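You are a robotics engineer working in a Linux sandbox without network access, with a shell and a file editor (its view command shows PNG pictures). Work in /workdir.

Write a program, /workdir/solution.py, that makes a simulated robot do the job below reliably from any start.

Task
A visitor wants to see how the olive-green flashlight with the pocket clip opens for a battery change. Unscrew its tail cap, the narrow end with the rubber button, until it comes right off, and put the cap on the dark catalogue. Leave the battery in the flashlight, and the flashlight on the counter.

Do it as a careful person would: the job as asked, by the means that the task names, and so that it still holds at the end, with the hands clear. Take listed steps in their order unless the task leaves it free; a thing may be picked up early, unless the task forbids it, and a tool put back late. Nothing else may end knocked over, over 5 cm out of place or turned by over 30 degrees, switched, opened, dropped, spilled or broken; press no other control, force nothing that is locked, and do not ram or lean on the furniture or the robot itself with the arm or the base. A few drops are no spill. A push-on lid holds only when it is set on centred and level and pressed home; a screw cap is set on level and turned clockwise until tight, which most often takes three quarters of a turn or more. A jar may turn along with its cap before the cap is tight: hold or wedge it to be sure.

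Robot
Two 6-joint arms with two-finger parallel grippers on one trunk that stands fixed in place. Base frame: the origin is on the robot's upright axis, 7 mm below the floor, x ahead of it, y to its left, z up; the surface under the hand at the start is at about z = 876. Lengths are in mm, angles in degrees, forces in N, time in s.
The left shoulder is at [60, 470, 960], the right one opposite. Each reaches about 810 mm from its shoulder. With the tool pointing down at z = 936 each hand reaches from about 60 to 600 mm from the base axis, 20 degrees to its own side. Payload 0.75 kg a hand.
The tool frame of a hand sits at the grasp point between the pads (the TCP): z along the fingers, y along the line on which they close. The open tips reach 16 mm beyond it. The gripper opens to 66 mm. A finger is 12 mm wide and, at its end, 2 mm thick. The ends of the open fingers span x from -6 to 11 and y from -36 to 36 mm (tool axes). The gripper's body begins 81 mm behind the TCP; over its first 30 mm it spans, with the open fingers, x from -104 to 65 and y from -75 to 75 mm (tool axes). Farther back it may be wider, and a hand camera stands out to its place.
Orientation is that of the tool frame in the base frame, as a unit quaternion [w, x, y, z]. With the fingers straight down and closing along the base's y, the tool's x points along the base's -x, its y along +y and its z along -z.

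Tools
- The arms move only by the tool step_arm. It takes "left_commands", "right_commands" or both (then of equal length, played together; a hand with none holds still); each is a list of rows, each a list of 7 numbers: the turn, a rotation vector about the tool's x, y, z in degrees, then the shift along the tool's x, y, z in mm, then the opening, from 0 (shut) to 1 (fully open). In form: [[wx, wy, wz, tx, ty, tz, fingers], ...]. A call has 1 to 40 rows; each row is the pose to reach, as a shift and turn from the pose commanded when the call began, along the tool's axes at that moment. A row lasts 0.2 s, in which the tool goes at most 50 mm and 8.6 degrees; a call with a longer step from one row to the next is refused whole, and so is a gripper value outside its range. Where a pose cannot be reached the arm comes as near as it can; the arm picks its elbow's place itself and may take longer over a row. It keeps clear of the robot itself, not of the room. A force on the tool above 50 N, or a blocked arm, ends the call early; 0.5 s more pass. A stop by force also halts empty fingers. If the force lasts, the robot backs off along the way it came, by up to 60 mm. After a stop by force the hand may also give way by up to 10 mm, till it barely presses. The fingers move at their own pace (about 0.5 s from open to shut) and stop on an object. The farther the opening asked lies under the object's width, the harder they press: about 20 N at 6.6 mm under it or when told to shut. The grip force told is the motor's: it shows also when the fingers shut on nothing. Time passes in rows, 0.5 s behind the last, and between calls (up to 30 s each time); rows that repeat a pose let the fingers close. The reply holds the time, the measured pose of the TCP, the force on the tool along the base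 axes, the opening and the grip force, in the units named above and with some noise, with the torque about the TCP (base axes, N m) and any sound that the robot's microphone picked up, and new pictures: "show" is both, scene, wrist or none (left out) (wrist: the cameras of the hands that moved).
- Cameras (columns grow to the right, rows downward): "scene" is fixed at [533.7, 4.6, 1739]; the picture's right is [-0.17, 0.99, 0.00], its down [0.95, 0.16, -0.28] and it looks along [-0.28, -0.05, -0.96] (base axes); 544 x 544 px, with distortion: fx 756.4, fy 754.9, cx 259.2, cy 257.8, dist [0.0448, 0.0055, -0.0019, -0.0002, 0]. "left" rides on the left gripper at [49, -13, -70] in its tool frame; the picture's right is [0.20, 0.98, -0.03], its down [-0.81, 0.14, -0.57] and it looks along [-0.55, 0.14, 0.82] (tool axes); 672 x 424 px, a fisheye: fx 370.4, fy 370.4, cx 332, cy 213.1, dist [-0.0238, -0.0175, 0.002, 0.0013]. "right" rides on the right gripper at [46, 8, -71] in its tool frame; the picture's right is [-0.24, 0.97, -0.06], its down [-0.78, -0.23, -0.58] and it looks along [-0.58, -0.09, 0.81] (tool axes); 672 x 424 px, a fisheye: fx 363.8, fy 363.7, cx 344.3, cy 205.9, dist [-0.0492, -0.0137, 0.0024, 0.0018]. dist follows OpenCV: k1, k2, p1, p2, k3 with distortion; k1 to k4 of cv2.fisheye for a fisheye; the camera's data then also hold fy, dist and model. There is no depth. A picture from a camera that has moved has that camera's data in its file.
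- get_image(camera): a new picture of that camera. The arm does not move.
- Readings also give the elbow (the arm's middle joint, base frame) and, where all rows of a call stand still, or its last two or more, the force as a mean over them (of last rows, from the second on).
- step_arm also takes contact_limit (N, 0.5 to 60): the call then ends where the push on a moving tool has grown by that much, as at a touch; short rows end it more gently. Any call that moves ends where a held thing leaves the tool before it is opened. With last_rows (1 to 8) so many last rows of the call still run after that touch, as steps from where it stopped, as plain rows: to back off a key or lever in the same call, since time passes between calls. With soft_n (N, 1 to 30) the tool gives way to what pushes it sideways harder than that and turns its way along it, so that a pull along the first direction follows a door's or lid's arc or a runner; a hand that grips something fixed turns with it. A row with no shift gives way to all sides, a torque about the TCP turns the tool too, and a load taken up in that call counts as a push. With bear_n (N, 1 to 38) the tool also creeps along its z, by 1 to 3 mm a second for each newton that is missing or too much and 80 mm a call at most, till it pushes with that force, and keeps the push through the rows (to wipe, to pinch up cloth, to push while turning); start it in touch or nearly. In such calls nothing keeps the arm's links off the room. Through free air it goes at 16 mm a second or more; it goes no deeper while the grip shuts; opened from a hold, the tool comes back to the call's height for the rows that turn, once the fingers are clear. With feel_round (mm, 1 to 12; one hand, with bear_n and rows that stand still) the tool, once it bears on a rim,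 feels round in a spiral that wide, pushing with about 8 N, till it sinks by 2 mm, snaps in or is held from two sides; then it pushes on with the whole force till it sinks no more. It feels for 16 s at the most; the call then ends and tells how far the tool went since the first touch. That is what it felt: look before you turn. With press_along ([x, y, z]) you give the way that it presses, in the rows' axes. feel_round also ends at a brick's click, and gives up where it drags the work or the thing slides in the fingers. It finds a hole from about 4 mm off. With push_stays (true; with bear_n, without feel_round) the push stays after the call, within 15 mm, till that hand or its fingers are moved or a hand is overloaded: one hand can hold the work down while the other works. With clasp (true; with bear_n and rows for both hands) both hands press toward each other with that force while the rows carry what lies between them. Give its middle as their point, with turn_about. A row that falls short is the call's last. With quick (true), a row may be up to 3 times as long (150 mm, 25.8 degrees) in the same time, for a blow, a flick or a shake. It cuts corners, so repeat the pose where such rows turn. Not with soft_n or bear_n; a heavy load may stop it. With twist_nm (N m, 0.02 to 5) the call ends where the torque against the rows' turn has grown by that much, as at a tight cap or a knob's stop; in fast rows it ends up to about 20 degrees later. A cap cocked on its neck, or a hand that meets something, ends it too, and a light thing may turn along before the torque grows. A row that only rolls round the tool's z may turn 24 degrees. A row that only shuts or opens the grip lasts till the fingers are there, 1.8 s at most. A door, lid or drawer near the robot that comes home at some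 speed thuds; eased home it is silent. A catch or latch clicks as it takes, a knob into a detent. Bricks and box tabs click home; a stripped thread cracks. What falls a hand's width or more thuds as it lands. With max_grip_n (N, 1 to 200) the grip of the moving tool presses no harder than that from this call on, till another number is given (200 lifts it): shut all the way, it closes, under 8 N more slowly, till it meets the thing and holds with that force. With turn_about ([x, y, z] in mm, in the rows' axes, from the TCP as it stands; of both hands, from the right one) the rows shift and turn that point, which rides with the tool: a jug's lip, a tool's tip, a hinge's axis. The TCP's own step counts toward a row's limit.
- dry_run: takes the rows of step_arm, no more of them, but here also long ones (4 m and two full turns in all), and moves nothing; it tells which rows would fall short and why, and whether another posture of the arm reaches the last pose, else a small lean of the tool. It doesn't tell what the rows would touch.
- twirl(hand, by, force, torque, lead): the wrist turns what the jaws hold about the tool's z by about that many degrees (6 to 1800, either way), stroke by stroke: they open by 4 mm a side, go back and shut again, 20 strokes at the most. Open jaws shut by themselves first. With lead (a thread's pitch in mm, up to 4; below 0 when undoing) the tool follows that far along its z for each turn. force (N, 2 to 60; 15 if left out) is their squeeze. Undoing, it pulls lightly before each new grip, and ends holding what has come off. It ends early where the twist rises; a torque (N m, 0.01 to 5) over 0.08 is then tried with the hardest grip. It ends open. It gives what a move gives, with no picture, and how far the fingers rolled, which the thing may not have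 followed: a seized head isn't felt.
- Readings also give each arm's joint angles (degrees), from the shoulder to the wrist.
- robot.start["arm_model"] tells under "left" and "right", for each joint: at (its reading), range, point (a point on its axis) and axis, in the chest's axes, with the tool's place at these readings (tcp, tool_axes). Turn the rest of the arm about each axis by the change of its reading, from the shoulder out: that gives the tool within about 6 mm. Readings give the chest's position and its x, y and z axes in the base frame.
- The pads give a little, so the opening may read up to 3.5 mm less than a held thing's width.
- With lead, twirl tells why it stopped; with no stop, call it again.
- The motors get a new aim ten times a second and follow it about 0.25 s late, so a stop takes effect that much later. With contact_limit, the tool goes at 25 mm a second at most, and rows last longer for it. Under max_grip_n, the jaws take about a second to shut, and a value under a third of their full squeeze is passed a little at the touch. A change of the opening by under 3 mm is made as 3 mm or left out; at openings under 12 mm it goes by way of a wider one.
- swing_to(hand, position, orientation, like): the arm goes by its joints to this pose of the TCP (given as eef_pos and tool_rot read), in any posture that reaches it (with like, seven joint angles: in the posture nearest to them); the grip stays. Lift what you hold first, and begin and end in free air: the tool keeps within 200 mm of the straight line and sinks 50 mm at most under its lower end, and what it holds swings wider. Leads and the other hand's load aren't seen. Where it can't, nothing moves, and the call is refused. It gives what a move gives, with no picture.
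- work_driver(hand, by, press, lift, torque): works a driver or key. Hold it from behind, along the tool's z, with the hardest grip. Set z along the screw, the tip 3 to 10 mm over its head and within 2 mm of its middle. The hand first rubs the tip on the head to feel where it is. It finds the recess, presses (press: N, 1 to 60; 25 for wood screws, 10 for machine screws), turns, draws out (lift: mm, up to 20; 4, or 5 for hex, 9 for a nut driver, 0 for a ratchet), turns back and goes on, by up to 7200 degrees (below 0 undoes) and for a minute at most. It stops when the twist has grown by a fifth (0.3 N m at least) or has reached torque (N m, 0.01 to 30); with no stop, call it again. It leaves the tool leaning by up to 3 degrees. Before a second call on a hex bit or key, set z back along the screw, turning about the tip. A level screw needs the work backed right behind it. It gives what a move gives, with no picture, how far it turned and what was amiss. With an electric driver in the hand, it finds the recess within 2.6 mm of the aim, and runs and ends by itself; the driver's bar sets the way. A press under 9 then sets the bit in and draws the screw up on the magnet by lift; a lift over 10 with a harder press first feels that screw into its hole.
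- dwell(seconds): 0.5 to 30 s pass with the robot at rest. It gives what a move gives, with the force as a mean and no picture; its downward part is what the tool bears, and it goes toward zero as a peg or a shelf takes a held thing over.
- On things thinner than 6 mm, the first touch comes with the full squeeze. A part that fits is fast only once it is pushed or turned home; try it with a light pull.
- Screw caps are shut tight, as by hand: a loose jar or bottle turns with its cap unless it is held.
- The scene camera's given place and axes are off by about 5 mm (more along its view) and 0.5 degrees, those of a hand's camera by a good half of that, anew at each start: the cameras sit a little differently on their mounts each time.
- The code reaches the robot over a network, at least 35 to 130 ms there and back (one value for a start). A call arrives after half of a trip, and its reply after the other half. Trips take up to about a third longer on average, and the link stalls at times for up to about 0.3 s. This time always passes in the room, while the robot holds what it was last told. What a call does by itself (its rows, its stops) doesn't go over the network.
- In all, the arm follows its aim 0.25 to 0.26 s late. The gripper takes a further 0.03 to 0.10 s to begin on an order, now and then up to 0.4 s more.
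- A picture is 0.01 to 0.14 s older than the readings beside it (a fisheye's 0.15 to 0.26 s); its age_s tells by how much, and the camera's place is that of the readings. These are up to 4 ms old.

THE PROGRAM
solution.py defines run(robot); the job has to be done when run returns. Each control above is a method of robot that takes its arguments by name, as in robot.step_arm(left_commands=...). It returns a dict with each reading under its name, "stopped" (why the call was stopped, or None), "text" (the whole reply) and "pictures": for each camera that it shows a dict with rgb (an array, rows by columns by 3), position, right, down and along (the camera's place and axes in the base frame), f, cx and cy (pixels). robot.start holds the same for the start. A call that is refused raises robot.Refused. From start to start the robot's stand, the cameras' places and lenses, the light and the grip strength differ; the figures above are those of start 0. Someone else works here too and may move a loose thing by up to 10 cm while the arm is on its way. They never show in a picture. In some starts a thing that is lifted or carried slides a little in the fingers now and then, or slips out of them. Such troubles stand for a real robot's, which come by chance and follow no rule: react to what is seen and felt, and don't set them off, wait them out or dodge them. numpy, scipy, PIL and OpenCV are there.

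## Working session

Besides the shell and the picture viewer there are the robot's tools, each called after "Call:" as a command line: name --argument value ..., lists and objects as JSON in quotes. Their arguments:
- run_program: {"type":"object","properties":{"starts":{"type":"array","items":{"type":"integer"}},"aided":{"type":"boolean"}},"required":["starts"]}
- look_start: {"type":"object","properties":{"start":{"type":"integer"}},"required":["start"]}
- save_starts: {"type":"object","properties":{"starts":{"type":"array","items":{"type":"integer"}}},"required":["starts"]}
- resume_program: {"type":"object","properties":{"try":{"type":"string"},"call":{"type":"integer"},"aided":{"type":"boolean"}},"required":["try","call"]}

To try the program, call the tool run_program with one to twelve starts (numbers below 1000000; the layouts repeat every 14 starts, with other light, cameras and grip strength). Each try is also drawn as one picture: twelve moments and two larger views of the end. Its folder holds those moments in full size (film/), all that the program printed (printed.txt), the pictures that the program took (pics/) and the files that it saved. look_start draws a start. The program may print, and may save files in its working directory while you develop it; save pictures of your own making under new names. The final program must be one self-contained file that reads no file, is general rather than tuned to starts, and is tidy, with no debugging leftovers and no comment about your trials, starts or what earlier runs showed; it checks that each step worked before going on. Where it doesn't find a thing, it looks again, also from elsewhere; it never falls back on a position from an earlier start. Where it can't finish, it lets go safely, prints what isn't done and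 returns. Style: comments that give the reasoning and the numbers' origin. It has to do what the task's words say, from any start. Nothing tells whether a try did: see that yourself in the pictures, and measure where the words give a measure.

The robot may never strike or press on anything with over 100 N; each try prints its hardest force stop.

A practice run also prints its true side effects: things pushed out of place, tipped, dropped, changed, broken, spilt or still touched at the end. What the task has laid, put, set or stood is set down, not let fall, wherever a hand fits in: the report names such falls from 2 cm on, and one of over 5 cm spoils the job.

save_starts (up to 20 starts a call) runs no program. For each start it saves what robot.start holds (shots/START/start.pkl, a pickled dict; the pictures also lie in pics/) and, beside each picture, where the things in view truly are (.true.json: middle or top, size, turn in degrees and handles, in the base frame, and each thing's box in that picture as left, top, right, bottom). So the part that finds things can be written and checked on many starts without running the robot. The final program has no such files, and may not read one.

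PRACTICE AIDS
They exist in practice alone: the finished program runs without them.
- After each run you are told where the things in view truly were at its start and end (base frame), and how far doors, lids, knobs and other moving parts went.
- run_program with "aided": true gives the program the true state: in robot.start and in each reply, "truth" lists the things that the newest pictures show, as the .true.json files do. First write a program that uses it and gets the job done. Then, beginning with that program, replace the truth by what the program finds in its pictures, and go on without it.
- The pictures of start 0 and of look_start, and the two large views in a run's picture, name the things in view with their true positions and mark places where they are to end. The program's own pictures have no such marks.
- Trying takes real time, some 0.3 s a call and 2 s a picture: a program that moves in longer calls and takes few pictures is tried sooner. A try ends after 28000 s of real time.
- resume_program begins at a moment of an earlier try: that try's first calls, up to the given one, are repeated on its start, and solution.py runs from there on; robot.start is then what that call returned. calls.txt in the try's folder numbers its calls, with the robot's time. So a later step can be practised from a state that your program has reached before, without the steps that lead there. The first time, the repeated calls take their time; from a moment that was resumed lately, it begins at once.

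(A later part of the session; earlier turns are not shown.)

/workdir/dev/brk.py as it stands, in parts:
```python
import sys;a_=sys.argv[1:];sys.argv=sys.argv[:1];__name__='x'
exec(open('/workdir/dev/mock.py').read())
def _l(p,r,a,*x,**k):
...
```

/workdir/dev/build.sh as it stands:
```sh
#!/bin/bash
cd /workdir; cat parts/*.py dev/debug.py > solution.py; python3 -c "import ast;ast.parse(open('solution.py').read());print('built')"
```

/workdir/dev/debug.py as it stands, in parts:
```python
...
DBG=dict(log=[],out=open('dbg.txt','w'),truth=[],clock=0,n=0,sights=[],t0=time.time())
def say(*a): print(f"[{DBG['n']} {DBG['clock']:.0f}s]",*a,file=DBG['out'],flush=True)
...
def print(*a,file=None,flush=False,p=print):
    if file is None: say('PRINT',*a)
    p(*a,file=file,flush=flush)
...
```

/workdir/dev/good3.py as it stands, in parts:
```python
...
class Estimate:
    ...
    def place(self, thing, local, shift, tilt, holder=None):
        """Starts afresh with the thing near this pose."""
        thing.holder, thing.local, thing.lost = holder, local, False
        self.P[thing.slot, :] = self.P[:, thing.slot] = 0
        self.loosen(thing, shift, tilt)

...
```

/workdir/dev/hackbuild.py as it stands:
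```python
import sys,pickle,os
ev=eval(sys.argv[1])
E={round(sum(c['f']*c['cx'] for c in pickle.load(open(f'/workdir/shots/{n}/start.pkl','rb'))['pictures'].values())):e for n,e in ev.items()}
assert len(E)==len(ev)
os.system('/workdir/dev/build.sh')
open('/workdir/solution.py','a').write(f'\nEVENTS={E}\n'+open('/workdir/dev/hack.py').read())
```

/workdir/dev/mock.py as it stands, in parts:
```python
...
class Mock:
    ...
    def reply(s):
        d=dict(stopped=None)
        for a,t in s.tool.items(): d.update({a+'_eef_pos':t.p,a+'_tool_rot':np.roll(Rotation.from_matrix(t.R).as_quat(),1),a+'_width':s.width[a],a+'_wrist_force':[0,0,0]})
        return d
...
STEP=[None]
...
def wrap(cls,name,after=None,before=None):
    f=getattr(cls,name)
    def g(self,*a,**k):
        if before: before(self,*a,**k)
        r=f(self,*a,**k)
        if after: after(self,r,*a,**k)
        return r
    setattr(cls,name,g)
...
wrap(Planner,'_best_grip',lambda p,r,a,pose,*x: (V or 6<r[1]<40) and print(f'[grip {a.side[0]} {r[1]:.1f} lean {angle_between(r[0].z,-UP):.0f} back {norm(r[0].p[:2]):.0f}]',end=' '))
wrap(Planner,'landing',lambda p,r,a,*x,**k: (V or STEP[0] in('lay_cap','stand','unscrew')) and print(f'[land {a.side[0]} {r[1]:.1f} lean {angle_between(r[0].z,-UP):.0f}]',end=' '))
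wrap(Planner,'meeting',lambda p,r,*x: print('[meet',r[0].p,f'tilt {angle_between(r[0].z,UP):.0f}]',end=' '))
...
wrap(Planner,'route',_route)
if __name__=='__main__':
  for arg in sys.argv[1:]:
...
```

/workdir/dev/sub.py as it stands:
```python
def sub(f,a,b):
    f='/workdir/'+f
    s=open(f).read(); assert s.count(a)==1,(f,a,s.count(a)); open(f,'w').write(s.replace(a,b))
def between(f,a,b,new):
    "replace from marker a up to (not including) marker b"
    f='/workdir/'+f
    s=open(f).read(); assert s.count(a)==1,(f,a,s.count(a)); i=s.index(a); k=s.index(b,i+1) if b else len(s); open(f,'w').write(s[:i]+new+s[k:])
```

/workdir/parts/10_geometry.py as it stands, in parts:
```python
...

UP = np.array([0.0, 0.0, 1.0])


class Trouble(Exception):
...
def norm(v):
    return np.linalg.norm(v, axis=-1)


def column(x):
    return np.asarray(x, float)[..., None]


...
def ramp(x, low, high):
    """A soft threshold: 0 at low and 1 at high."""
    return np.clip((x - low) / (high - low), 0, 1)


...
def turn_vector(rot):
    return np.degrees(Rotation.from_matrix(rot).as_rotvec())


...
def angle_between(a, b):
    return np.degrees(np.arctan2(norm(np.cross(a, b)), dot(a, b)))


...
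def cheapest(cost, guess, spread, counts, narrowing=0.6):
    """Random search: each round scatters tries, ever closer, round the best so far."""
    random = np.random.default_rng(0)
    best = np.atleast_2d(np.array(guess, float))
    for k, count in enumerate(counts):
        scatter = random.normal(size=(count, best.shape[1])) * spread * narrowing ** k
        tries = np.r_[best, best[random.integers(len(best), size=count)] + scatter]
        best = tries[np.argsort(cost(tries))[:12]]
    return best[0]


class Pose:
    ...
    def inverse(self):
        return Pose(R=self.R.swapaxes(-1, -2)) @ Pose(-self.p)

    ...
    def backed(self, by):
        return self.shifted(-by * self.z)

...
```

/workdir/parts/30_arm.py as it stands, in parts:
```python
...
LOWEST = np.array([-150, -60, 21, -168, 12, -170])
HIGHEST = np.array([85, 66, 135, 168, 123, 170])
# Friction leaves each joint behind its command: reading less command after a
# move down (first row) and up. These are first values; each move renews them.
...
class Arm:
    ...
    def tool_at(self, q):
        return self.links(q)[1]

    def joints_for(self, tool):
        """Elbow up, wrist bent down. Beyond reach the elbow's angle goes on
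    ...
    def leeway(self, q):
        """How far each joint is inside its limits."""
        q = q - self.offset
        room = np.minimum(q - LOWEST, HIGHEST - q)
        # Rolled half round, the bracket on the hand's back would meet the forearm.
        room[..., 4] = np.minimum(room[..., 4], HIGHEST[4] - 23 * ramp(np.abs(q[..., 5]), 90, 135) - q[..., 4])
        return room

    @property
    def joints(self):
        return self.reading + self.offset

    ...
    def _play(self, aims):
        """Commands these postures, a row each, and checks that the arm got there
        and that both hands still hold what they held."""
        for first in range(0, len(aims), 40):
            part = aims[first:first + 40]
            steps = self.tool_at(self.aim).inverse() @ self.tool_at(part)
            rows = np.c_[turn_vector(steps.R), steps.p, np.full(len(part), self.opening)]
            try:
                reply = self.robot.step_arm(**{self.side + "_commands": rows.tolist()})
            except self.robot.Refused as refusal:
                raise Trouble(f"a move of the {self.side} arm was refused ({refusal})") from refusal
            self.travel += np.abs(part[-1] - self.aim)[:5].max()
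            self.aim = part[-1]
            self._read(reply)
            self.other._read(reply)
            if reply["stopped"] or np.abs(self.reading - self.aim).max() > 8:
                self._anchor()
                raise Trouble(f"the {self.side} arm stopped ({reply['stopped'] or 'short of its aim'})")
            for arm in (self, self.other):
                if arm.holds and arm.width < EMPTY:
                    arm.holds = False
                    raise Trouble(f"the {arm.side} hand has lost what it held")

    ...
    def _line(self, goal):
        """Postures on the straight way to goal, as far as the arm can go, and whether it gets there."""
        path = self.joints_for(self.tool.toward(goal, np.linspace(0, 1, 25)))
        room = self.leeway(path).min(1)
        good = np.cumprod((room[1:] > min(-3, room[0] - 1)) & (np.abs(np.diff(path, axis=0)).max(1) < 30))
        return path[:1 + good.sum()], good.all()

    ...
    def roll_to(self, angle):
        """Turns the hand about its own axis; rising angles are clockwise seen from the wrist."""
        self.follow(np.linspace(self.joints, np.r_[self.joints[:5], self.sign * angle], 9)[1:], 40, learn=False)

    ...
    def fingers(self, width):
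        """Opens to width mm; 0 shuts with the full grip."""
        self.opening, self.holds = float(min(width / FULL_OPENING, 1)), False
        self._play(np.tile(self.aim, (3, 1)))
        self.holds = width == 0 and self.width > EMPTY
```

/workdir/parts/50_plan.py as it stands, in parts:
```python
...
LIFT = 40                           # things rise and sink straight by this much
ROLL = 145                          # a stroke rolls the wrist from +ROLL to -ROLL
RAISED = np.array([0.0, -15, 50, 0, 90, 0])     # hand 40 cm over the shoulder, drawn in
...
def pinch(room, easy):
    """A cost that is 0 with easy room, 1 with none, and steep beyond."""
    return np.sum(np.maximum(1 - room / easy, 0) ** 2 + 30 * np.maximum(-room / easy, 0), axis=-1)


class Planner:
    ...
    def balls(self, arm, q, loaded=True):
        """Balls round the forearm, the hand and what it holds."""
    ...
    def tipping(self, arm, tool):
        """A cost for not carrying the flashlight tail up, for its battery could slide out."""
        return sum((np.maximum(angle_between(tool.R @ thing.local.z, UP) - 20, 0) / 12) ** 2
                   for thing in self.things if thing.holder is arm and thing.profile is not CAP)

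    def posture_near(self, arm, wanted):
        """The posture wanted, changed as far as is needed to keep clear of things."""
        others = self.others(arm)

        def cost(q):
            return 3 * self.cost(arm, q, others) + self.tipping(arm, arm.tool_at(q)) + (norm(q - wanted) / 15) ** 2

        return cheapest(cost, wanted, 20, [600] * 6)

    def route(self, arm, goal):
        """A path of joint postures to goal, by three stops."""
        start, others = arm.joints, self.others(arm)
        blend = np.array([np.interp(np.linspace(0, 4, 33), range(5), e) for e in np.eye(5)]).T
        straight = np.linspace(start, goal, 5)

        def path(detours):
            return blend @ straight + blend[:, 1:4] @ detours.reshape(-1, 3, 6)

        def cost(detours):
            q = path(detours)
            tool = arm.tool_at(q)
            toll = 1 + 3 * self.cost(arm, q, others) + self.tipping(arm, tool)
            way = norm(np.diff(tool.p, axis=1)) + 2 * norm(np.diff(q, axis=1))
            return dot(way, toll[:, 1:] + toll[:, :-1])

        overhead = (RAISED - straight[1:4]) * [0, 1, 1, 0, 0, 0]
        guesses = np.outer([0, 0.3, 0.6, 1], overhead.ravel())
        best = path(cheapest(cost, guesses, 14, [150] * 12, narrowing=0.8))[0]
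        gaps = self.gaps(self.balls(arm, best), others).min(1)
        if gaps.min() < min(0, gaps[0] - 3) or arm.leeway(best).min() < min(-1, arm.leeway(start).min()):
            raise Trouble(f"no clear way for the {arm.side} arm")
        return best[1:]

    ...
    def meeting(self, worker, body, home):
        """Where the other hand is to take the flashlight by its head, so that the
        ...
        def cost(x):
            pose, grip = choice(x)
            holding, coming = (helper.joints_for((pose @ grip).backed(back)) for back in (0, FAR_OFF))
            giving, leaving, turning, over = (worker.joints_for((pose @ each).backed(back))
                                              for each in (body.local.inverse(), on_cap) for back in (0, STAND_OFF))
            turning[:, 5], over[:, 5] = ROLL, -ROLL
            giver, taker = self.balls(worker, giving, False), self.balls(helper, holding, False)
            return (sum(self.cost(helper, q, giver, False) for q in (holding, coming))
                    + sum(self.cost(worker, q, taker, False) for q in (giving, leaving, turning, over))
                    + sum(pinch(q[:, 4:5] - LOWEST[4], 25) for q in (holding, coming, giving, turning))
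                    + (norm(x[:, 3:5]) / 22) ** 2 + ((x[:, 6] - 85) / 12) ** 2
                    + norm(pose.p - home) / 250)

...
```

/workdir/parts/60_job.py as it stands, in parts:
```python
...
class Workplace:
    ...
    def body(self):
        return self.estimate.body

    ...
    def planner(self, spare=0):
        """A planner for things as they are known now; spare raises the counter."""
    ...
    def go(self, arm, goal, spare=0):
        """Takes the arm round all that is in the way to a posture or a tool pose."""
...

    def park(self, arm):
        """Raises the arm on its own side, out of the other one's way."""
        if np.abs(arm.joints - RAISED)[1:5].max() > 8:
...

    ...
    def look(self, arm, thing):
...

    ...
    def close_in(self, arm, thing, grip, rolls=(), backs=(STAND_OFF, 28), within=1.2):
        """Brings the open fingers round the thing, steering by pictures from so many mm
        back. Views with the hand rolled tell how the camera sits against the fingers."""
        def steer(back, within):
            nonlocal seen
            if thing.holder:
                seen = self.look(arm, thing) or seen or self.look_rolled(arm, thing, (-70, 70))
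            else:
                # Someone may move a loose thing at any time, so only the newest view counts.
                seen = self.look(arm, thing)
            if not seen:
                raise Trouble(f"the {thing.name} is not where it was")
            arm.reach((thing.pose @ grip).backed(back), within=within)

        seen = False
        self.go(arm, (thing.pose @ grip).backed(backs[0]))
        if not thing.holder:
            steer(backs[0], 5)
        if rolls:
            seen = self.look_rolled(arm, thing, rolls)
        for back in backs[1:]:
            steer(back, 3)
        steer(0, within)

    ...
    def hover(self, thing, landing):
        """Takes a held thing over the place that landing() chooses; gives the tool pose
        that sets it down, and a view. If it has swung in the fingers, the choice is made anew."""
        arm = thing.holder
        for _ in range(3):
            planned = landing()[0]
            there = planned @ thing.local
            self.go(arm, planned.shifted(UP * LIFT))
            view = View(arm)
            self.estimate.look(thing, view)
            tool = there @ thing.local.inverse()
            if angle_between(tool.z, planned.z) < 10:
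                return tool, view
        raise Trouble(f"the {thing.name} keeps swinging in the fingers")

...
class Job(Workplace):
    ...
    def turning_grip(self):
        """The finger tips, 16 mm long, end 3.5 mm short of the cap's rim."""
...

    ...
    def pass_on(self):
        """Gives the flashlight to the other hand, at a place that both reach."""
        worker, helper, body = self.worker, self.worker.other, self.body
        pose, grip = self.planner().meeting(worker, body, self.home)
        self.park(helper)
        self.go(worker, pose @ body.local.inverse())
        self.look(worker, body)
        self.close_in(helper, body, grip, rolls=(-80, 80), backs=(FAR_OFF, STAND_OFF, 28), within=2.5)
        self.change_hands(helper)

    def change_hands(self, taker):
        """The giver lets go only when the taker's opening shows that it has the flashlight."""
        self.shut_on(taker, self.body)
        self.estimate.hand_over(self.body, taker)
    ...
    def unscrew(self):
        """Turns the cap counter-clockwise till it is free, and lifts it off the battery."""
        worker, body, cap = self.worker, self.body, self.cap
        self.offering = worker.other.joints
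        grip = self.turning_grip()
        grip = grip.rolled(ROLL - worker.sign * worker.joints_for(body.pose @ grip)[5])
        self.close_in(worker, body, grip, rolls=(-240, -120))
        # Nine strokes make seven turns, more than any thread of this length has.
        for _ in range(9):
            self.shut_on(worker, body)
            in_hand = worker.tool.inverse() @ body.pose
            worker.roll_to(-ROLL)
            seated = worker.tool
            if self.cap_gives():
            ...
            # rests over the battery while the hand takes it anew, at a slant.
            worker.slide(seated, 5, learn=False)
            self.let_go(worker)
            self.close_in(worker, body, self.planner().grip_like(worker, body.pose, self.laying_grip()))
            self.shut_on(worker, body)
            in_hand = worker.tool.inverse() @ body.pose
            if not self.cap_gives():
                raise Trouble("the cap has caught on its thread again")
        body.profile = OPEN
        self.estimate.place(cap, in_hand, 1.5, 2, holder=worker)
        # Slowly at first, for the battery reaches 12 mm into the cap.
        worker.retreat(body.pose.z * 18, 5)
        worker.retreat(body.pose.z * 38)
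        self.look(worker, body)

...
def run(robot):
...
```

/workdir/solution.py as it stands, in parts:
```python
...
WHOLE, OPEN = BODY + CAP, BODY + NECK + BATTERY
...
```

```bash
cd /workdir && cp dev/good3.py solution.py && python3 - <<'EOF'
exec(open('dev/sub.py').read())
sub('parts/30_arm.py',"""        q = q - self.offset
        room = np.minimum(q - LOWEST, HIGHEST - q)
        # Rolled half round, the bracket on the hand's back would meet the forearm.
        room[..., 4] = np.minimum(room[..., 4], HIGHEST[4] - 23 * ramp(np.abs(q[..., 5]), 90, 135) - q[..., 4])
        return room
""","""        return np.minimum(q - self.offset - LOWEST, HIGHEST - q + self.offset)
""")
sub('parts/30_arm.py',"""HIGHEST = np.array([85, 66, 135, 168, 123, 170])
""","""HIGHEST = np.array([85, 66, 135, 168, 122, 170])
GRACE = 3                           # so far a move may pass these limits, which the true ones still allow
""")
sub('parts/30_arm.py',"min(-3, room[0] - 1)","min(-GRACE, room[0] - 1)")
sub('parts/50_plan.py',"min(-1, arm.leeway(start).min())","min(-GRACE, arm.leeway(start).min())")
sub('parts/10_geometry.py',"""    random = np.random.default_rng(0)
""","")
sub('parts/10_geometry.py',"random.normal(size","RANDOM.normal(size")
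sub('parts/10_geometry.py',"random.integers","RANDOM.integers")
sub('parts/10_geometry.py',"""UP = np.array([0.0, 0.0, 1.0])
""","""UP = np.array([0.0, 0.0, 1.0])
RANDOM = np.random.default_rng(0)   # shared, so that a search that is repeated makes other tries
""")
f='parts/50_plan.py'
between(f,"    def posture_near(self, arm, wanted):","    def route(self, arm, goal):",'''    def posture_near(self, arm, wanted, also=lambda q: 0):
        """The posture wanted, changed as far as is needed to keep clear of things and to keep a further cost low."""
        others = self.others(arm)

        def cost(q):
            return (3 * (self.cost(arm, q, others) + also(q)) + self.tipping(arm, arm.tool_at(q))
                    + (norm(q - wanted) / 15) ** 2)

        return cheapest(cost, wanted, 20, [600] * 6)

    def offer(self, thing, grip, back):
        """A posture in which the arm that holds the thing lets the other hand come to this grip from so far back."""
        holder, taker = thing.holder, thing.holder.other

        def cost(q):
            tool, others = holder.tool_at(q) @ thing.local @ grip, self.balls(holder, q, False)
            return sum(self.cost(taker, taker.joints_for(tool.backed(by)), others, False) for by in (0, back))

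        return self.posture_near(holder, holder.joints, cost)

''')
sub(f,"""                    + sum(pinch(q[:, 4:5] - LOWEST[4], 25) for q in (holding, coming, giving, turning))
""","""                    # The wrists get more room, for they make up for how the flashlight swings in the fingers.
                    + sum(pinch(q[:, 4:5] - LOWEST[4], 25) + 5 * pinch(HIGHEST[4] - q[:, 4:5], 30)
                          for q in (holding, coming, giving, turning, over))
""")
f='parts/60_job.py'
sub(f,"""        seen = False
        self.go(arm, (thing.pose @ grip).backed(backs[0]))
""","""        seen = False
        if thing.holder and arm.leeway(arm.joints_for((thing.pose @ grip).backed(column([0, backs[0]])))).min() < 2:
            self.go(thing.holder, self.planner().offer(thing, grip, backs[0]))
        self.go(arm, (thing.pose @ grip).backed(backs[0]))
""")
sub(f,"""        pose, grip = self.planner().meeting(worker, body, self.home)
        self.park(helper)
        self.go(worker, pose @ body.local.inverse())
        self.look(worker, body)
""","""        self.park(helper)
        # If the flashlight swings in the fingers on the way, the place is chosen anew.
        for _ in range(3):
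            pose, grip = self.planner().meeting(worker, body, self.home)
            self.go(worker, pose @ body.local.inverse())
            self.look(worker, body)
            if angle_between(body.pose.z, pose.z) < SWING:
                break
""")
sub(f,"if angle_between(tool.z, planned.z) < 10:","if angle_between(tool.z, planned.z) < SWING:")
sub('parts/50_plan.py',"""ROLL = 145 ""","""SWING = 10                          # a plan has room for a held thing to swing by this much
ROLL = 145 """)
sub(f,"""        self.offering = worker.other.joints
        grip = self.turning_grip()
""","""        grip = self.turning_grip()
""")
sub(f,"""        body.profile = OPEN
        self.estimate.place(cap""","""        body.profile, self.offering = OPEN, worker.other.joints
        self.estimate.place(cap""")
EOF
python3 - <<'EOF'
s=open('/workdir/dev/mock.py').read()
if 'ROOM' not in s:
    s=s.replace("if __name__","""ROOM={}
def _fol(a,path,*x,**k):
    r=a.leeway(np.array(path)[-1]);ROOM[STEP[0]]=min(ROOM.get(STEP[0],(99,0)),(round(r.min()),int(r.argmin())))
wrap(Arm,'follow',None,_fol)
wrap(Planner,'offer',lambda p,r,*a: print('[OFFER]',r,end=' '))
if __name__""").replace("    run(m);","    ROOM.clear();run(m);print('   room',*[f'{k}{v}' for k,v in ROOM.items() if v[0]<12]);")
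    s=s.replace("(V or STEP[0] in('lay_cap','stand','unscrew'))","(V or STEP[0] in('lay_cap','stand') and 6<r[1]<80)")
    open('/workdir/dev/mock.py','w').write(s)
EOF
OMP_NUM_THREADS=1 timeout 500 python3 dev/mock.py 0 1 2 3 4 5 9 10 11 12 20 22 2>&1 | sed 's/FETCH PASS_ON//; s/LAY_CAP TAKE_BACK STAND CHECK//' | grep -v calls | cut -c1-200
```

```text
== 0  [meet [388 -95 1009] tilt 20] UNSCREW  Done.
   room None(10, 5)
== 1  [meet [374 -82 999] tilt 19] UNSCREW  Done.
   room None(10, 5) fetch(11, 2)
== 2  [meet [271 153 1083] tilt 29] UNSCREW  Done.
   room None(10, 5)
== 3  [meet [367 93 1108] tilt 33] UNSCREW LAY_CAP [land l 48.2 lean 50] [land l 31.4 lean 50] [land l 74.5 lean 24] TAKE_BACK STAND CHECK Done.
   room None(10, 5) fetch(9, 2) stand(6, 2)
== 4  [meet [266 108 1111] tilt 32] UNSCREW  Done.
   room None(10, 5) stand(11, 4)
== 5  [meet [235 -130 1104] tilt 32] UNSCREW LAY_CAP TAKE_BACK STAND <gap 14> CHECK Done.
   room None(10, 5)
== 9  [meet [343 -124 1114] tilt 33] UNSCREW  Done.
   room None(10, 5) lay_cap(10, 4)
== 10  [meet [390 -67 1004] tilt 20] UNSCREW  Done.
   room None(10, 5) pass_on(2, 5)
== 11  [meet [399 -100 1028] tilt 23] UNSCREW  Done.
   room None(10, 5) pass_on(3, 5)
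== 12 FETCH [grip l 6.3 lean 55 back 0] PASS_ON [meet [409 -117 1029] tilt 23] UNSCREW  Done.
   room None(10, 5) pass_on(2, 5)
== 20  [meet [345 132 1116] tilt 33] UNSCREW  Done.
   room None(10, 5)
== 22  [meet [266 -140 1101] tilt 31] UNSCREW  Done.
   room None(10, 5)
```

```bash
cd /workdir && cat > /tmp/e.py <<'EOF'
import sys
src=open('/workdir/dev/mock.py').read();a,b=src.split("if __name__")
exec(a)
def kick(j):
    h=j.worker.other
    if not getattr(j,'k'+STEP[0],0): setattr(j,'k'+STEP[0],1);j.park(j.worker);h.roll_to(h.sign*h.joints[5]+m.seed)
for n in ('unscrew','take_back'):
    f=getattr(Job,n)
    setattr(Job,n,(lambda f,n: lambda j:(STEP.__setitem__(0,n),kick(j),f(j)))(f,n))
exec("if __name__"+b)
EOF
OMP_NUM_THREADS=1 timeout 500 python3 /tmp/e.py 4::30 4::-30 0::35 0::-35 9::30 9::-30 2>&1 | sed 's/FETCH PASS_ON//; s/LAY_CAP TAKE_BACK STAND CHECK//' | grep -v calls | cut -c1-200
```

```text
== 4::30  [meet [315 136 1113] tilt 33] UNSCREW [OFFER] [69 33 42 26 55 -32] LAY_CAP TAKE_BACK STAND Mishap: the left arm stopped (short of its aim).
RECOVER CHECK Done.
   room None(10, 5) unscrew(9, 4) recover(-2, 2) check(11, 4)
== 4::-30  [meet [310 138 1114] tilt 33] UNSCREW [OFFER] [55 35 44 36 39 -71] Mishap: the left hand can't reach that far.
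RECOVER UNSCREW LAY_CAP TAKE_BACK STAND Mishap: the left arm stopped (short of its aim).
RECOVER CHECK Done.
   room None(10, 5) recover(0, 2) stand(11, 4)
== 0::35  [meet [364 -96 1010] tilt 20] UNSCREW  Done.
   room None(10, 5) pass_on(1, 5) unscrew(3, 0) take_back(10, 0)
== 0::-35  [meet [384 -101 1009] tilt 20] UNSCREW [OFFER] [52 46 41 62 67 -56]  Done.
   room None(10, 5) pass_on(1, 5) unscrew(9, 4)
== 9::30  [meet [314 -125 1113] tilt 32] UNSCREW [OFFER] [58 33 44 45 56 -76]  Done.
   room None(10, 5) unscrew(11, 0) lay_cap(10, 4) take_back(9, 0)
== 9::-30  [meet [350 -137 1118] tilt 33] UNSCREW [OFFER] [68 33 43 24 51 -33]  Done.
   room None(10, 5) unscrew(9, 4) lay_cap(10, 4)
```

```bash
cd /workdir && cat > /tmp/f.py <<'EOF'
s=open('/tmp/e.py').read().replace('exec("if __name__"+b)','''
wrap(Arm,'_anchor',None,lambda a: STEP[0] and print('\\nANCHOR',a.reading,a.aim))
wrap(Job,'go',lambda j,r,a,*x,**k: STEP[0] in('take_back','stand') and print('\\n go',a.side,a.tool.p,a.tool.z*100,a.joints,end=' '))
wrap(Arm,'creep',lambda a,r,s: STEP[0]=='stand' and print(a.tool.p[2].round(),end=' '))
exec("if __name__"+b)''')
exec(s)
EOF
OMP_NUM_THREADS=1 timeout 500 python3 /tmp/f.py 4::30 2>&1 | cut -c1-200
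```

```text
== 4::30 FETCH PASS_ON [meet [315 136 1113] tilt 33] UNSCREW [OFFER] [69 33 42 26 55 -32] LAY_CAP 
 go left [370 550 1390] [77 20 -61] [-15 -13 48 0 92 0] TAKE_BACK 
 go right [222 165 1145] [-7 82 -56] [69 33 42 26 55 -32] 
 go left [214 249 1291] [4 -64 -76] [32 -23 75 32 100 -60] STAND 
 go right [357 -362 1396] [77 28 -57] [20 -15 50 0 90 0] 
 go left [420 760 1148] [12 12 -99] [-38 19 47 -1 104 6] 1118.0 1115.0 1113.0 1110.0 1108.0 1107.0 1107.0 1107.0 
ANCHOR [-38 22 35 -1 114 5] [-38 19 43 -1 109 5]
Mishap: the left arm stopped (short of its aim).
RECOVER CHECK Done.
   room None(10, 5) unscrew(9, 4) recover(-2, 2) check(11, 4)
   calls 118 17s cap depth [76] body [419 760 1000] [0 0 100] yaw 0
```

```bash
cd /workdir && python3 - <<'EOF'
exec(open('dev/sub.py').read())
sub('parts/30_arm.py',"""            if reply["stopped"] or np.abs(self.reading - self.aim).max() > 8:
""","""            # Friction and a light push together keep the tool up to 25 mm and 4 degrees off.
            miss = self.tool_at(self.aim).inverse() @ self.tool_at(self.reading)
            if reply["stopped"] or norm(miss.p) > 45 or norm(turn_vector(miss.R)) > 10:
""")
EOF
cat >> dev/debug.py <<'EOF'
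def _lagged(a,r,aims):
    m=a.tool_at(a.aim).inverse()@a.tool_at(a.reading);DBG['lag']=np.maximum(DBG.get('lag',0),[norm(m.p),norm(turn_vector(m.R))])
wrap(Arm,'_play',_lagged)
wrap(Job,'left_undone',lambda j,r: say('MAXLAG',DBG['lag']))
wrap(Planner,'offer',lambda p,r,*a: say('OFFER',r))
EOF
OMP_NUM_THREADS=1 python3 dev/mock.py 4 | cut -c1-150; cat dev/sum.sh; python3 dev/hackbuild.py "{36:('drop','pass_on',65,1),33:('drop','lay_cap',-90,1)}"
```

```text
== 4 FETCH PASS_ON [meet [315 136 1113] tilt 33] UNSCREW LAY_CAP TAKE_BACK STAND CHECK Done.
   room None(10, 5)
   calls 105 15s cap depth [76] body [419 760 999] [0 0 100] yaw 0
#!/bin/bash
# short digest of the runs given
for d in "$@"; do echo "== $d $(tail -1 $d/dbg.txt)"; grep -E 'PRINT|!!| NO[0-9]| ok[123]|notice .* False|cover_round False|Error| 0\.[0-3][0-9]/' $d/dbg.txt | cut -c1-200 | head -${N:-14}; doneTraceback (most recent call last):
  File "/workdir/dev/hackbuild.py", line 3, in <module>
    E={round(sum(c['f']*c['cx'] for c in pickle.load(open(f'/workdir/shots/{n}/start.pkl','rb'))['pictures'].values())):e for n,e in ev.items()}
                                                     ~~~~^^^^^^^^^^^^^^^^^^^^^^^^^^^^^^^^^^^^^^
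FileNotFoundError: [Errno 2] No such file or directory: '/workdir/shots/33/start.pkl'
```

```bash
cd /workdir && ls shots | sort -n | tr '\n' ' '; python3 dev/hackbuild.py "{38:('drop','pass_on',65,1),17:('drop','lay_cap',-90,1)}"
```

```text
0 1 2 3 4 5 6 7 8 9 10 11 12 13 14 15 16 17 18 19 20 22 25 28 29 30 31 32 34 35 36 37 38 39 40 41 47 61 75 89 1000 1001 1002 1003 1004 1005 1006 1007 1008 1009 1010 1011 1012 1013 50000 50001 50002 50003 50004 50005 built
```

Call:
run_program --starts '[18,17,38,5000,5001,5003,5004,5005,5006]' --aided true

```text
start 18: the program ran to its end; ended at 322 s after 161 calls; force stops 0; side effects: none; picture: runs/035_start18/film.png
truly, at the start (base frame, mm): slim clip flashlight middle [421.0, 761.0, 1055.0], turned 60.0 degrees
truly, at the end (base frame, mm): slim clip flashlight middle [420.0, 759.0, 1055.0], turned 73.0 degrees; lid middle [271.0, 856.0, 1218.0], turned -69.0 degrees; battery middle [420.0, 758.0, 1096.0], turned 74.0 degrees; finch flashlight pocket clip middle [434.0, 755.0, 1086.0], turned to -0.0 degrees (shut 0.0, open 6.0); water bottle middle [271.0, 856.0, 1108.0], turned -69.0 degrees; finch flashlight tail switch middle [517.0, 588.0, 1031.0], slid to -0.0 (shut 0.0, open 3.0); tail cap middle [517.0, 588.0, 1016.0], turned 105.0 degrees
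truly, parts that move: finch flashlight tail switch slides from 0 (shut) to 3 (open) mm: -0 at the start, -0 to -0 on the way, -0 at the end; finch flashlight pocket clip turns from 0 (shut) to 6 (open) degrees: -0 at the start, -0 to -0 on the way, -0 at the end; wren flashlight tail switch slides from 0 (shut) to 3 (open) mm: -0 at the start, -0 to -0 on the way, -0 at the end; flashlights drawer slides from 0 (shut) to 407 (open) mm: 0 at the start, 0 to 0 on the way, 0 at the end
Done.

start 17: the program ran to its end; ended at 431 s after 222 calls; force stops 0; side effects: finch/cap was dropped, not set down; picture: runs/035_start17/film.png
truly, at the start (base frame, mm): slim clip flashlight middle [598.0, 116.0, 1050.0], turned -8.0 degrees; finch flashlight tail switch middle [598.0, 116.0, 1139.0], slid to -0.0 (shut 0.0, open 3.0); tail cap middle [598.0, 116.0, 1124.0], turned -8.0 degrees; lid middle [620.0, 293.0, 1212.0], turned 159.0 degrees; finch flashlight pocket clip middle [596.0, 102.0, 1080.0], turned to -0.0 degrees (shut 0.0, open 6.0); water bottle middle [620.0, 293.0, 1102.0], turned 159.0 degrees; battery tester middle [663.0, -611.0, 1038.0], turned -50.0 degrees; tester contact arm middle [704.0, -577.0, 1131.0], turned to -0.0 degrees (shut 0.0, open 100.0); bound catalogue middle [530.0, -80.0, 993.0], turned -97.0 degrees
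truly, at the end (base frame, mm): slim clip flashlight middle [599.0, 119.0, 1050.0], turned 8.0 degrees; lid middle [620.0, 293.0, 1212.0], turned 159.0 degrees; water bottle middle [620.0, 293.0, 1102.0], turned 159.0 degrees
truly, parts that move: finch flashlight tail switch slides from 0 (shut) to 3 (open) mm: -0 at the start, -0 to -0 on the way, -0 at the end; finch flashlight pocket clip turns from 0 (shut) to 6 (open) degrees: -0 at the start, -0 to -0 on the way, -0 at the end; tester contact arm turns from 0 (shut) to 100 (open) degrees: -0 at the start, -0 to -0 on the way, -0 at the end; wren flashlight tail switch slides from 0 (shut) to 3 (open) mm: -0 at the start, -0 to -0 on the way, -0 at the end; vole flashlight tail switch slides from 0 (shut) to 3 (open) mm: -0 at the start, -0 to -0 on the way, -0 at the end
Mishap: the left hand has lost what it held.
Done.

start 38: the program ran to its end; ended at 262 s after 148 calls; force stops 0; side effects: finch was pushed out of place; finch/cap was dropped, not set down; picture: runs/035_start38/film.png
truly, at the start (base frame, mm): slim clip flashlight middle [498.0, 46.0, 925.0], turned -8.0 degrees; finch flashlight tail switch middle [498.0, 46.0, 1003.0], slid to -0.0 (shut 0.0, open 2.0); tail cap middle [498.0, 46.0, 990.0], turned -8.0 degrees; finch flashlight pocket clip middle [497.0, 34.0, 951.0], turned to -0.0 degrees (shut 0.0, open 6.0); bound catalogue middle [469.0, -130.0, 876.0], turned -86.0 degrees; lid middle [654.0, 127.0, 1065.0], turned 115.0 degrees; water bottle middle [654.0, 127.0, 970.0], turned 115.0 degrees; lid middle [655.0, -311.0, 1065.0], turned 60.0 degrees
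truly, at the end (base frame, mm): slim clip flashlight middle [537.0, 92.0, 885.0], turned 162.0 degrees
truly, parts that move: finch flashlight tail switch slides from 0 (shut) to 2 (open) mm: -0 at the start, -0 to -0 on the way, -0 at the end; finch flashlight pocket clip turns from 0 (shut) to 6 (open) degrees: -0 at the start, -0 to -0 on the way, -0 at the end; wren flashlight tail switch slides from 0 (shut) to 2 (open) mm: -0 at the start, -0 to -0 on the way, -0 at the end
Mishap: the right hand has lost what it held.
Mishap: the right hand can't reach that far.
Mishap: the right arm stopped (short of its aim).
Mishap: the right arm stopped (short of its aim).
Mishap: the right hand shut to 0 mm, which doesn't fit the flashlight.
Not done: the cap is still on; the cap does not stand on the catalogue; the flashlight does not stand in its place.

start 5000: the program ran to its end; ended at 321 s after 159 calls; force stops 0; side effects: none; picture: runs/035_start5000/film.png
truly, at the start (base frame, mm): slim clip flashlight middle [118.0, 836.0, 1024.0], turned 82.0 degrees; lid middle [-37.0, 815.0, 1182.0], turned 130.0 degrees; finch flashlight tail switch middle [118.0, 836.0, 1112.0], slid to -0.0 (shut 0.0, open 3.0); tail cap middle [118.0, 836.0, 1097.0], turned 82.0 degrees; water bottle middle [-37.0, 815.0, 1075.0], turned 130.0 degrees; finch flashlight pocket clip middle [132.0, 834.0, 1054.0], turned to -0.0 degrees (shut 0.0, open 6.0); bound catalogue middle [286.0, 776.0, 969.0], turned -6.0 degrees; spec card middle [140.0, 1088.0, 1002.0], turned -4.0 degrees; spec card middle [-40.0, 1107.0, 1002.0], turned -5.0 degrees
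truly, at the end (base frame, mm): slim clip flashlight middle [115.0, 834.0, 1024.0], turned 85.0 degrees; finch flashlight tail switch middle [295.0, 744.0, 1001.0], slid to -0.0 (shut 0.0, open 3.0); tail cap middle [295.0, 744.0, 986.0], turned 101.0 degrees; finch flashlight pocket clip middle [129.0, 833.0, 1054.0], turned to -0.0 degrees (shut 0.0, open 6.0)
truly, parts that move: finch flashlight tail switch slides from 0 (shut) to 3 (open) mm: -0 at the start, -0 to -0 on the way, -0 at the end; finch flashlight pocket clip turns from 0 (shut) to 6 (open) degrees: -0 at the start, -0 to -0 on the way, -0 at the end; wren flashlight tail switch slides from 0 (shut) to 3 (open) mm: -0 at the start, -0 to -0 on the way, -0 at the end; stoat flashlight tail switch slides from 0 (shut) to 3 (open) mm: -0 at the start, -0 to -0 on the way, -0 at the end
Done.

start 5001: the program ran to its end; ended at 341 s after 173 calls; force stops 0; side effects: none; picture: runs/035_start5001/film.png
truly, at the start (base frame, mm): slim clip flashlight middle [598.0, 116.0, 1050.0], turned -8.0 degrees; finch flashlight tail switch middle [598.0, 116.0, 1139.0], slid to -0.0 (shut 0.0, open 3.0); tail cap middle [598.0, 116.0, 1124.0], turned -8.0 degrees; lid middle [620.0, 293.0, 1212.0], turned 159.0 degrees; finch flashlight pocket clip middle [596.0, 102.0, 1080.0], turned to -0.0 degrees (shut 0.0, open 6.0); water bottle middle [620.0, 293.0, 1102.0], turned 159.0 degrees; battery tester middle [663.0, -611.0, 1038.0], turned -50.0 degrees; tester contact arm middle [704.0, -577.0, 1131.0], turned to -0.0 degrees (shut 0.0, open 100.0); bound catalogue middle [530.0, -80.0, 993.0], turned -97.0 degrees
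truly, at the end (base frame, mm): slim clip flashlight middle [580.0, 126.0, 1050.0], turned 3.0 degrees; lid middle [620.0, 293.0, 1212.0], turned 159.0 degrees; water bottle middle [620.0, 293.0, 1102.0], turned 159.0 degrees
truly, parts that move: finch flashlight tail switch slides from 0 (shut) to 3 (open) mm: -0 at the start, -0 to -0 on the way, -0 at the end; finch flashlight pocket clip turns from 0 (shut) to 6 (open) degrees: -0 at the start, -0 to -0 on the way, -0 at the end; tester contact arm turns from 0 (shut) to 100 (open) degrees: -0 at the start, -0 to -0 on the way, -0 at the end; wren flashlight tail switch slides from 0 (shut) to 3 (open) mm: -0 at the start, -0 to -0 on the way, -0 at the end; vole flashlight tail switch slides from 0 (shut) to 3 (open) mm: -0 at the start, -0 to -0 on the way, -0 at the end
Done.

start 5003: the program ran to its end; ended at 322 s after 164 calls; force stops 0; side effects: none; picture: runs/035_start5003/film.png
truly, at the start (base frame, mm): slim clip flashlight middle [147.0, -842.0, 1050.0], turned -77.0 degrees; finch flashlight tail switch middle [147.0, -842.0, 1140.0], slid to -0.0 (shut 0.0, open 3.0); tail cap middle [147.0, -842.0, 1125.0], turned -77.0 degrees; finch flashlight pocket clip middle [133.0, -846.0, 1080.0], turned to -0.0 degrees (shut 0.0, open 6.0); lid middle [277.0, -779.0, 1212.0], turned 12.0 degrees; lid middle [267.0, -645.0, 1212.0], turned 127.0 degrees; water bottle middle [277.0, -779.0, 1102.0], turned 12.0 degrees; water bottle middle [267.0, -645.0, 1102.0], turned 127.0 degrees; bound catalogue middle [-49.0, -829.0, 994.0], turned -174.0 degrees; tumbler middle [-292.0, -789.0, 1037.0], turned -79.0 degrees; spec card middle [163.0, -1109.0, 1028.0], turned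 -172.0 degrees
truly, at the end (base frame, mm): slim clip flashlight middle [148.0, -839.0, 1050.0], turned -76.0 degrees; lid middle [267.0, -645.0, 1212.0], turned 127.0 degrees; lid middle [277.0, -779.0, 1212.0], turned 12.0 degrees; water bottle middle [267.0, -645.0, 1102.0], turned 127.0 degrees; water bottle middle [277.0, -779.0, 1102.0], turned 12.0 degrees; battery middle [147.0, -839.0, 1091.0], turned -70.0 degrees
truly, parts that move: finch flashlight tail switch slides from 0 (shut) to 3 (open) mm: -0 at the start, -0 to -0 on the way, -0 at the end; finch flashlight pocket clip turns from 0 (shut) to 6 (open) degrees: -0 at the start, -0 to -0 on the way, -0 at the end; wren flashlight tail switch slides from 0 (shut) to 3 (open) mm: -0 at the start, -0 to -0 on the way, -0 at the end
Done.

start 5004: the program ran to its end; ended at 293 s after 156 calls; force stops 0; side effects: none; picture: runs/035_start5004/film.png
truly, at the start (base frame, mm): slim clip flashlight middle [530.0, 505.0, 1056.0], turned -16.0 degrees; order card middle [356.0, -550.0, 996.0], turned -86.0 degrees; rubber stamp middle [493.0, -614.0, 1037.0], turned -90.0 degrees; bound catalogue middle [495.0, 321.0, 1000.0], turned -90.0 degrees; finch flashlight tail switch middle [530.0, 505.0, 1146.0], slid to -0.0 (shut 0.0, open 3.0); pen middle [334.0, -762.0, 1001.0], turned -65.0 degrees; tail cap middle [530.0, 505.0, 1131.0], turned -16.0 degrees; finch flashlight pocket clip middle [527.0, 491.0, 1087.0], turned to -0.0 degrees (shut 0.0, open 6.0); ink pad middle [444.0, -752.0, 1003.0], turned -90.0 degrees; ink pad lid middle [519.0, -752.0, 1006.0], turned to 180.0 degrees (shut 0.0, open 180.0); battery middle [647.0, -598.0, 1036.0], turned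 180.0 degrees; battery middle [647.0, -651.0, 1036.0], turned 180.0 degrees; lumen meter zero key middle [711.0, -499.0, 1063.0], slid to -0.0 (shut 0.0, open 2.0); mug middle [372.0, 682.0, 1046.0], turned -127.0 degrees; lumen meter power key middle [711.0, -368.0, 1063.0], slid to -0.0 (shut 0.0, open 2.0); battery middle [647.0, -704.0, 1036.0], turned 180.0 degrees
truly, at the end (base frame, mm): slim clip flashlight middle [528.0, 505.0, 1056.0], turned -15.0 degrees; battery middle [527.0, 505.0, 1097.0], turned -7.0 degrees; finch flashlight pocket clip middle [524.0, 491.0, 1087.0], turned to -0.0 degrees (shut 0.0, open 6.0); lid middle [531.0, 712.0, 1218.0], turned -116.0 degrees; finch flashlight tail switch middle [476.0, 314.0, 1032.0], slid to -0.0 (shut 0.0, open 3.0); tail cap middle [476.0, 314.0, 1017.0], turned -16.0 degrees; bound catalogue middle [495.0, 321.0, 1000.0], turned -90.0 degrees; order card middle [356.0, -550.0, 996.0], turned -86.0 degrees
truly, parts that move: finch flashlight tail switch slides from 0 (shut) to 3 (open) mm: -0 at the start, -0 to -0 on the way, -0 at the end; finch flashlight pocket clip turns from 0 (shut) to 6 (open) degrees: -0 at the start, -0 to -0 on the way, -0 at the end; ink pad lid turns from 0 (shut) to 180 (open) degrees: 180 at the start, 180 to 180 on the way, 180 at the end; lumen meter zero key slides from 0 (shut) to 2 (open) mm: -0 at the start, -0 to -0 on the way, -0 at the end; lumen meter power key slides from 0 (shut) to 2 (open) mm: -0 at the start, -0 to -0 on the way, -0 at the end; vole flashlight tail switch slides from 0 (shut) to 3 (open) mm: -0 at the start, -0 to -0 on the way, -0 at the end; stoat flashlight tail switch slides from 0 (shut) to 3 (open) mm: -0 at the start, -0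 to -0 on the way, -0 at the end
Done.

start 5005: the program ran to its end; ended at 347 s after 175 calls; force stops 0; side effects: none; picture: runs/035_start5005/film.png
truly, at the start (base frame, mm): slim clip flashlight middle [520.0, 31.0, 914.0], turned 13.0 degrees; finch flashlight tail switch middle [520.0, 31.0, 993.0], slid to -0.0 (shut 0.0, open 2.0); tail cap middle [520.0, 31.0, 980.0], turned 13.0 degrees; finch flashlight pocket clip middle [523.0, 18.0, 941.0], turned to -0.0 degrees (shut 0.0, open 6.0); bound catalogue middle [483.0, -140.0, 865.0], turned -88.0 degrees; lid middle [662.0, 50.0, 1056.0], turned 71.0 degrees; water bottle middle [662.0, 50.0, 960.0], turned 71.0 degrees
truly, at the end (base frame, mm): slim clip flashlight middle [522.0, 29.0, 914.0], turned 12.0 degrees
truly, parts that move: finch flashlight tail switch slides from 0 (shut) to 2 (open) mm: -0 at the start, -0 to -0 on the way, -0 at the end; finch flashlight pocket clip turns from 0 (shut) to 6 (open) degrees: -0 at the start, -0 to -0 on the way, -0 at the end; wren flashlight tail switch slides from 0 (shut) to 2 (open) mm: -0 at the start, -0 to -0 on the way, -0 at the end; tester contact arm turns from 0 (shut) to 100 (open) degrees: -0 at the start, -0 to -0 on the way, -0 at the end; stoat flashlight tail switch slides from 0 (shut) to 2 (open) mm: -0 at the start, -0 to -0 on the way, -0 at the end; vole flashlight tail switch slides from 0 (shut) to 2 (open) mm: -0 at the start, -0 to -0 on the way, -0 at the end
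Done.

start 5006: the program ran to its end; ended at 87 s after 51 calls; force stops 0; side effects: none; picture: runs/035_start5006/film.png
truly, at the start (base frame, mm): slim clip flashlight middle [155.0, -844.0, 1045.0], turned -101.0 degrees; finch flashlight tail switch middle [155.0, -844.0, 1133.0], slid to -0.0 (shut 0.0, open 3.0); tail cap middle [155.0, -844.0, 1118.0], turned -101.0 degrees; bound catalogue middle [-43.0, -813.0, 989.0], turned -176.0 degrees; tumbler middle [234.0, -666.0, 1032.0], turned 144.0 degrees; spec card middle [159.0, -1094.0, 1023.0], turned -173.0 degrees; spec card middle [-25.0, -1125.0, 1023.0], turned -172.0 degrees
truly, at the end (base frame, mm): slim clip flashlight middle [155.0, -844.0, 1045.0], turned -101.0 degrees; finch flashlight tail switch middle [155.0, -844.0, 1133.0], slid to -0.0 (shut 0.0, open 3.0); tail cap middle [155.0, -844.0, 1118.0], turned -101.0 degrees; finch flashlight pocket clip middle [141.0, -842.0, 1075.0], turned to -0.0 degrees (shut 0.0, open 6.0); tumbler middle [234.0, -666.0, 1032.0], turned 144.0 degrees; bound catalogue middle [-43.0, -813.0, 989.0], turned -176.0 degrees; spec card middle [159.0, -1094.0, 1023.0], turned -173.0 degrees; spec card middle [341.0, -1079.0, 1023.0], turned -175.0 degrees; slim fluted flashlight middle [173.0, -1161.0, 1084.0], turned -173.0 degrees
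truly, parts that move: finch flashlight tail switch slides from 0 (shut) to 3 (open) mm: -0 at the start, -0 to -0 on the way, -0 at the end; finch flashlight pocket clip turns from 0 (shut) to 6 (open) degrees: -0 at the start, -0 to -0 on the way, -0 at the end
Mishap: no clear way for the right arm.
Mishap: no clear way for the right arm.
Mishap: no clear way for the right arm.
Mishap: no clear way for the right arm.
Mishap: no clear way for the right arm.
Mishap: no clear way for the right arm.
Mishap: no clear way for the right arm.
Mishap: no clear way for the right arm.
Mishap: no clear way for the right arm.
Mishap: no clear way for the right arm.
Not done: the cap is still on; the cap does not stand on the catalogue.
```

```bash
cd /workdir && cp dev/good3.py solution.py; grep -v "trace\|creep\|landing l\|grip l" runs/035_start5006/dbg.txt | head -34 | cut -c1-150; grep -h "MAXLAG\|OFFER" runs/035*/dbg.txt | tr '\n' ' '
```

```text
[0 0s] event None
[2 2s] SURVEY
[25 37s] CONFIRM
[25 37s]  landing r [-26 -830 1040] cost 4.1 lean 6
[25 37s]  landing r [-26 -830 1040] cost 4.1 lean 6
[25 37s]  grip r cost 4.9 lean 45 az 98
[26 47s]  go r [151 -650 1302] q [-45 -27 69 -20 114 51]
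[27 47s]   see#0 r fla ok0 0.78/0.75 inn [-6 -5 -9 -1 0] L 140.8 tilt 0 err [0 1 13] 0
[27 47s]   notice flashlight True [155 -843 1073] [0 0 1]
[27 47s] FETCH
[27 47s] SEARCH
[27 47s] PRINT Mishap: no clear way for the right arm.
[27 47s] RECOVER
[28 50s]   fingers l 66 -> 66.0 F [1.7 0.3 5.4]
[29 51s]   fingers r 66 -> 66.0 F [5.6 -1.6 9.7]
[29 51s] FETCH
[29 51s] SEARCH
[29 51s] PRINT Mishap: no clear way for the right arm.
[29 51s] RECOVER
[30 52s]   fingers l 66 -> 66.0 F [2.1 0.4 5.5]
[31 54s]   fingers r 66 -> 66.0 F [5.4 -1.5 9.6]
[31 54s] FETCH
[31 54s] SEARCH
[31 54s] PRINT Mishap: no clear way for the right arm.
[31 54s] RECOVER
[32 56s]   fingers l 66 -> 66.0 F [2 0.5 5.3]
[33 57s]   fingers r 66 -> 66.0 F [5.4 -1.7 9.5]
[33 57s] FETCH
[33 57s] SEARCH
[34 60s]  go r [150 -732 1218] q [-72 -35 99 2 76 101]
[35 60s]   see#1 r fla ok0 0.87/0.75 inn [-4 1 -5 0 0] L 142.8 tilt 0 err [-3 4 10] 0
[35 60s]   notice flashlight True [152 -840 1069] [0 0 1]
[35 60s]  landing r [-40 -830 1024] cost 3.8 lean 6
[35 60s]  landing r [-40 -830 1024] cost 3.8 lean 6
[222 431s] MAXLAG [44.3 4.4] [161 322s] MAXLAG [35 3.6] [148 262s] MAXLAG [44.9 4.1] [159 321s] MAXLAG [30.3 3.3] [173 340s] MAXLAG [40.5 4.1] [164 322s] MAXLAG [31.3 2.9] [156 293s] MAXLAG [31.4 3.1] [175 347s] MAXLAG [43 4.1] [51 87s] MAXLAG [13.5 2] 
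```

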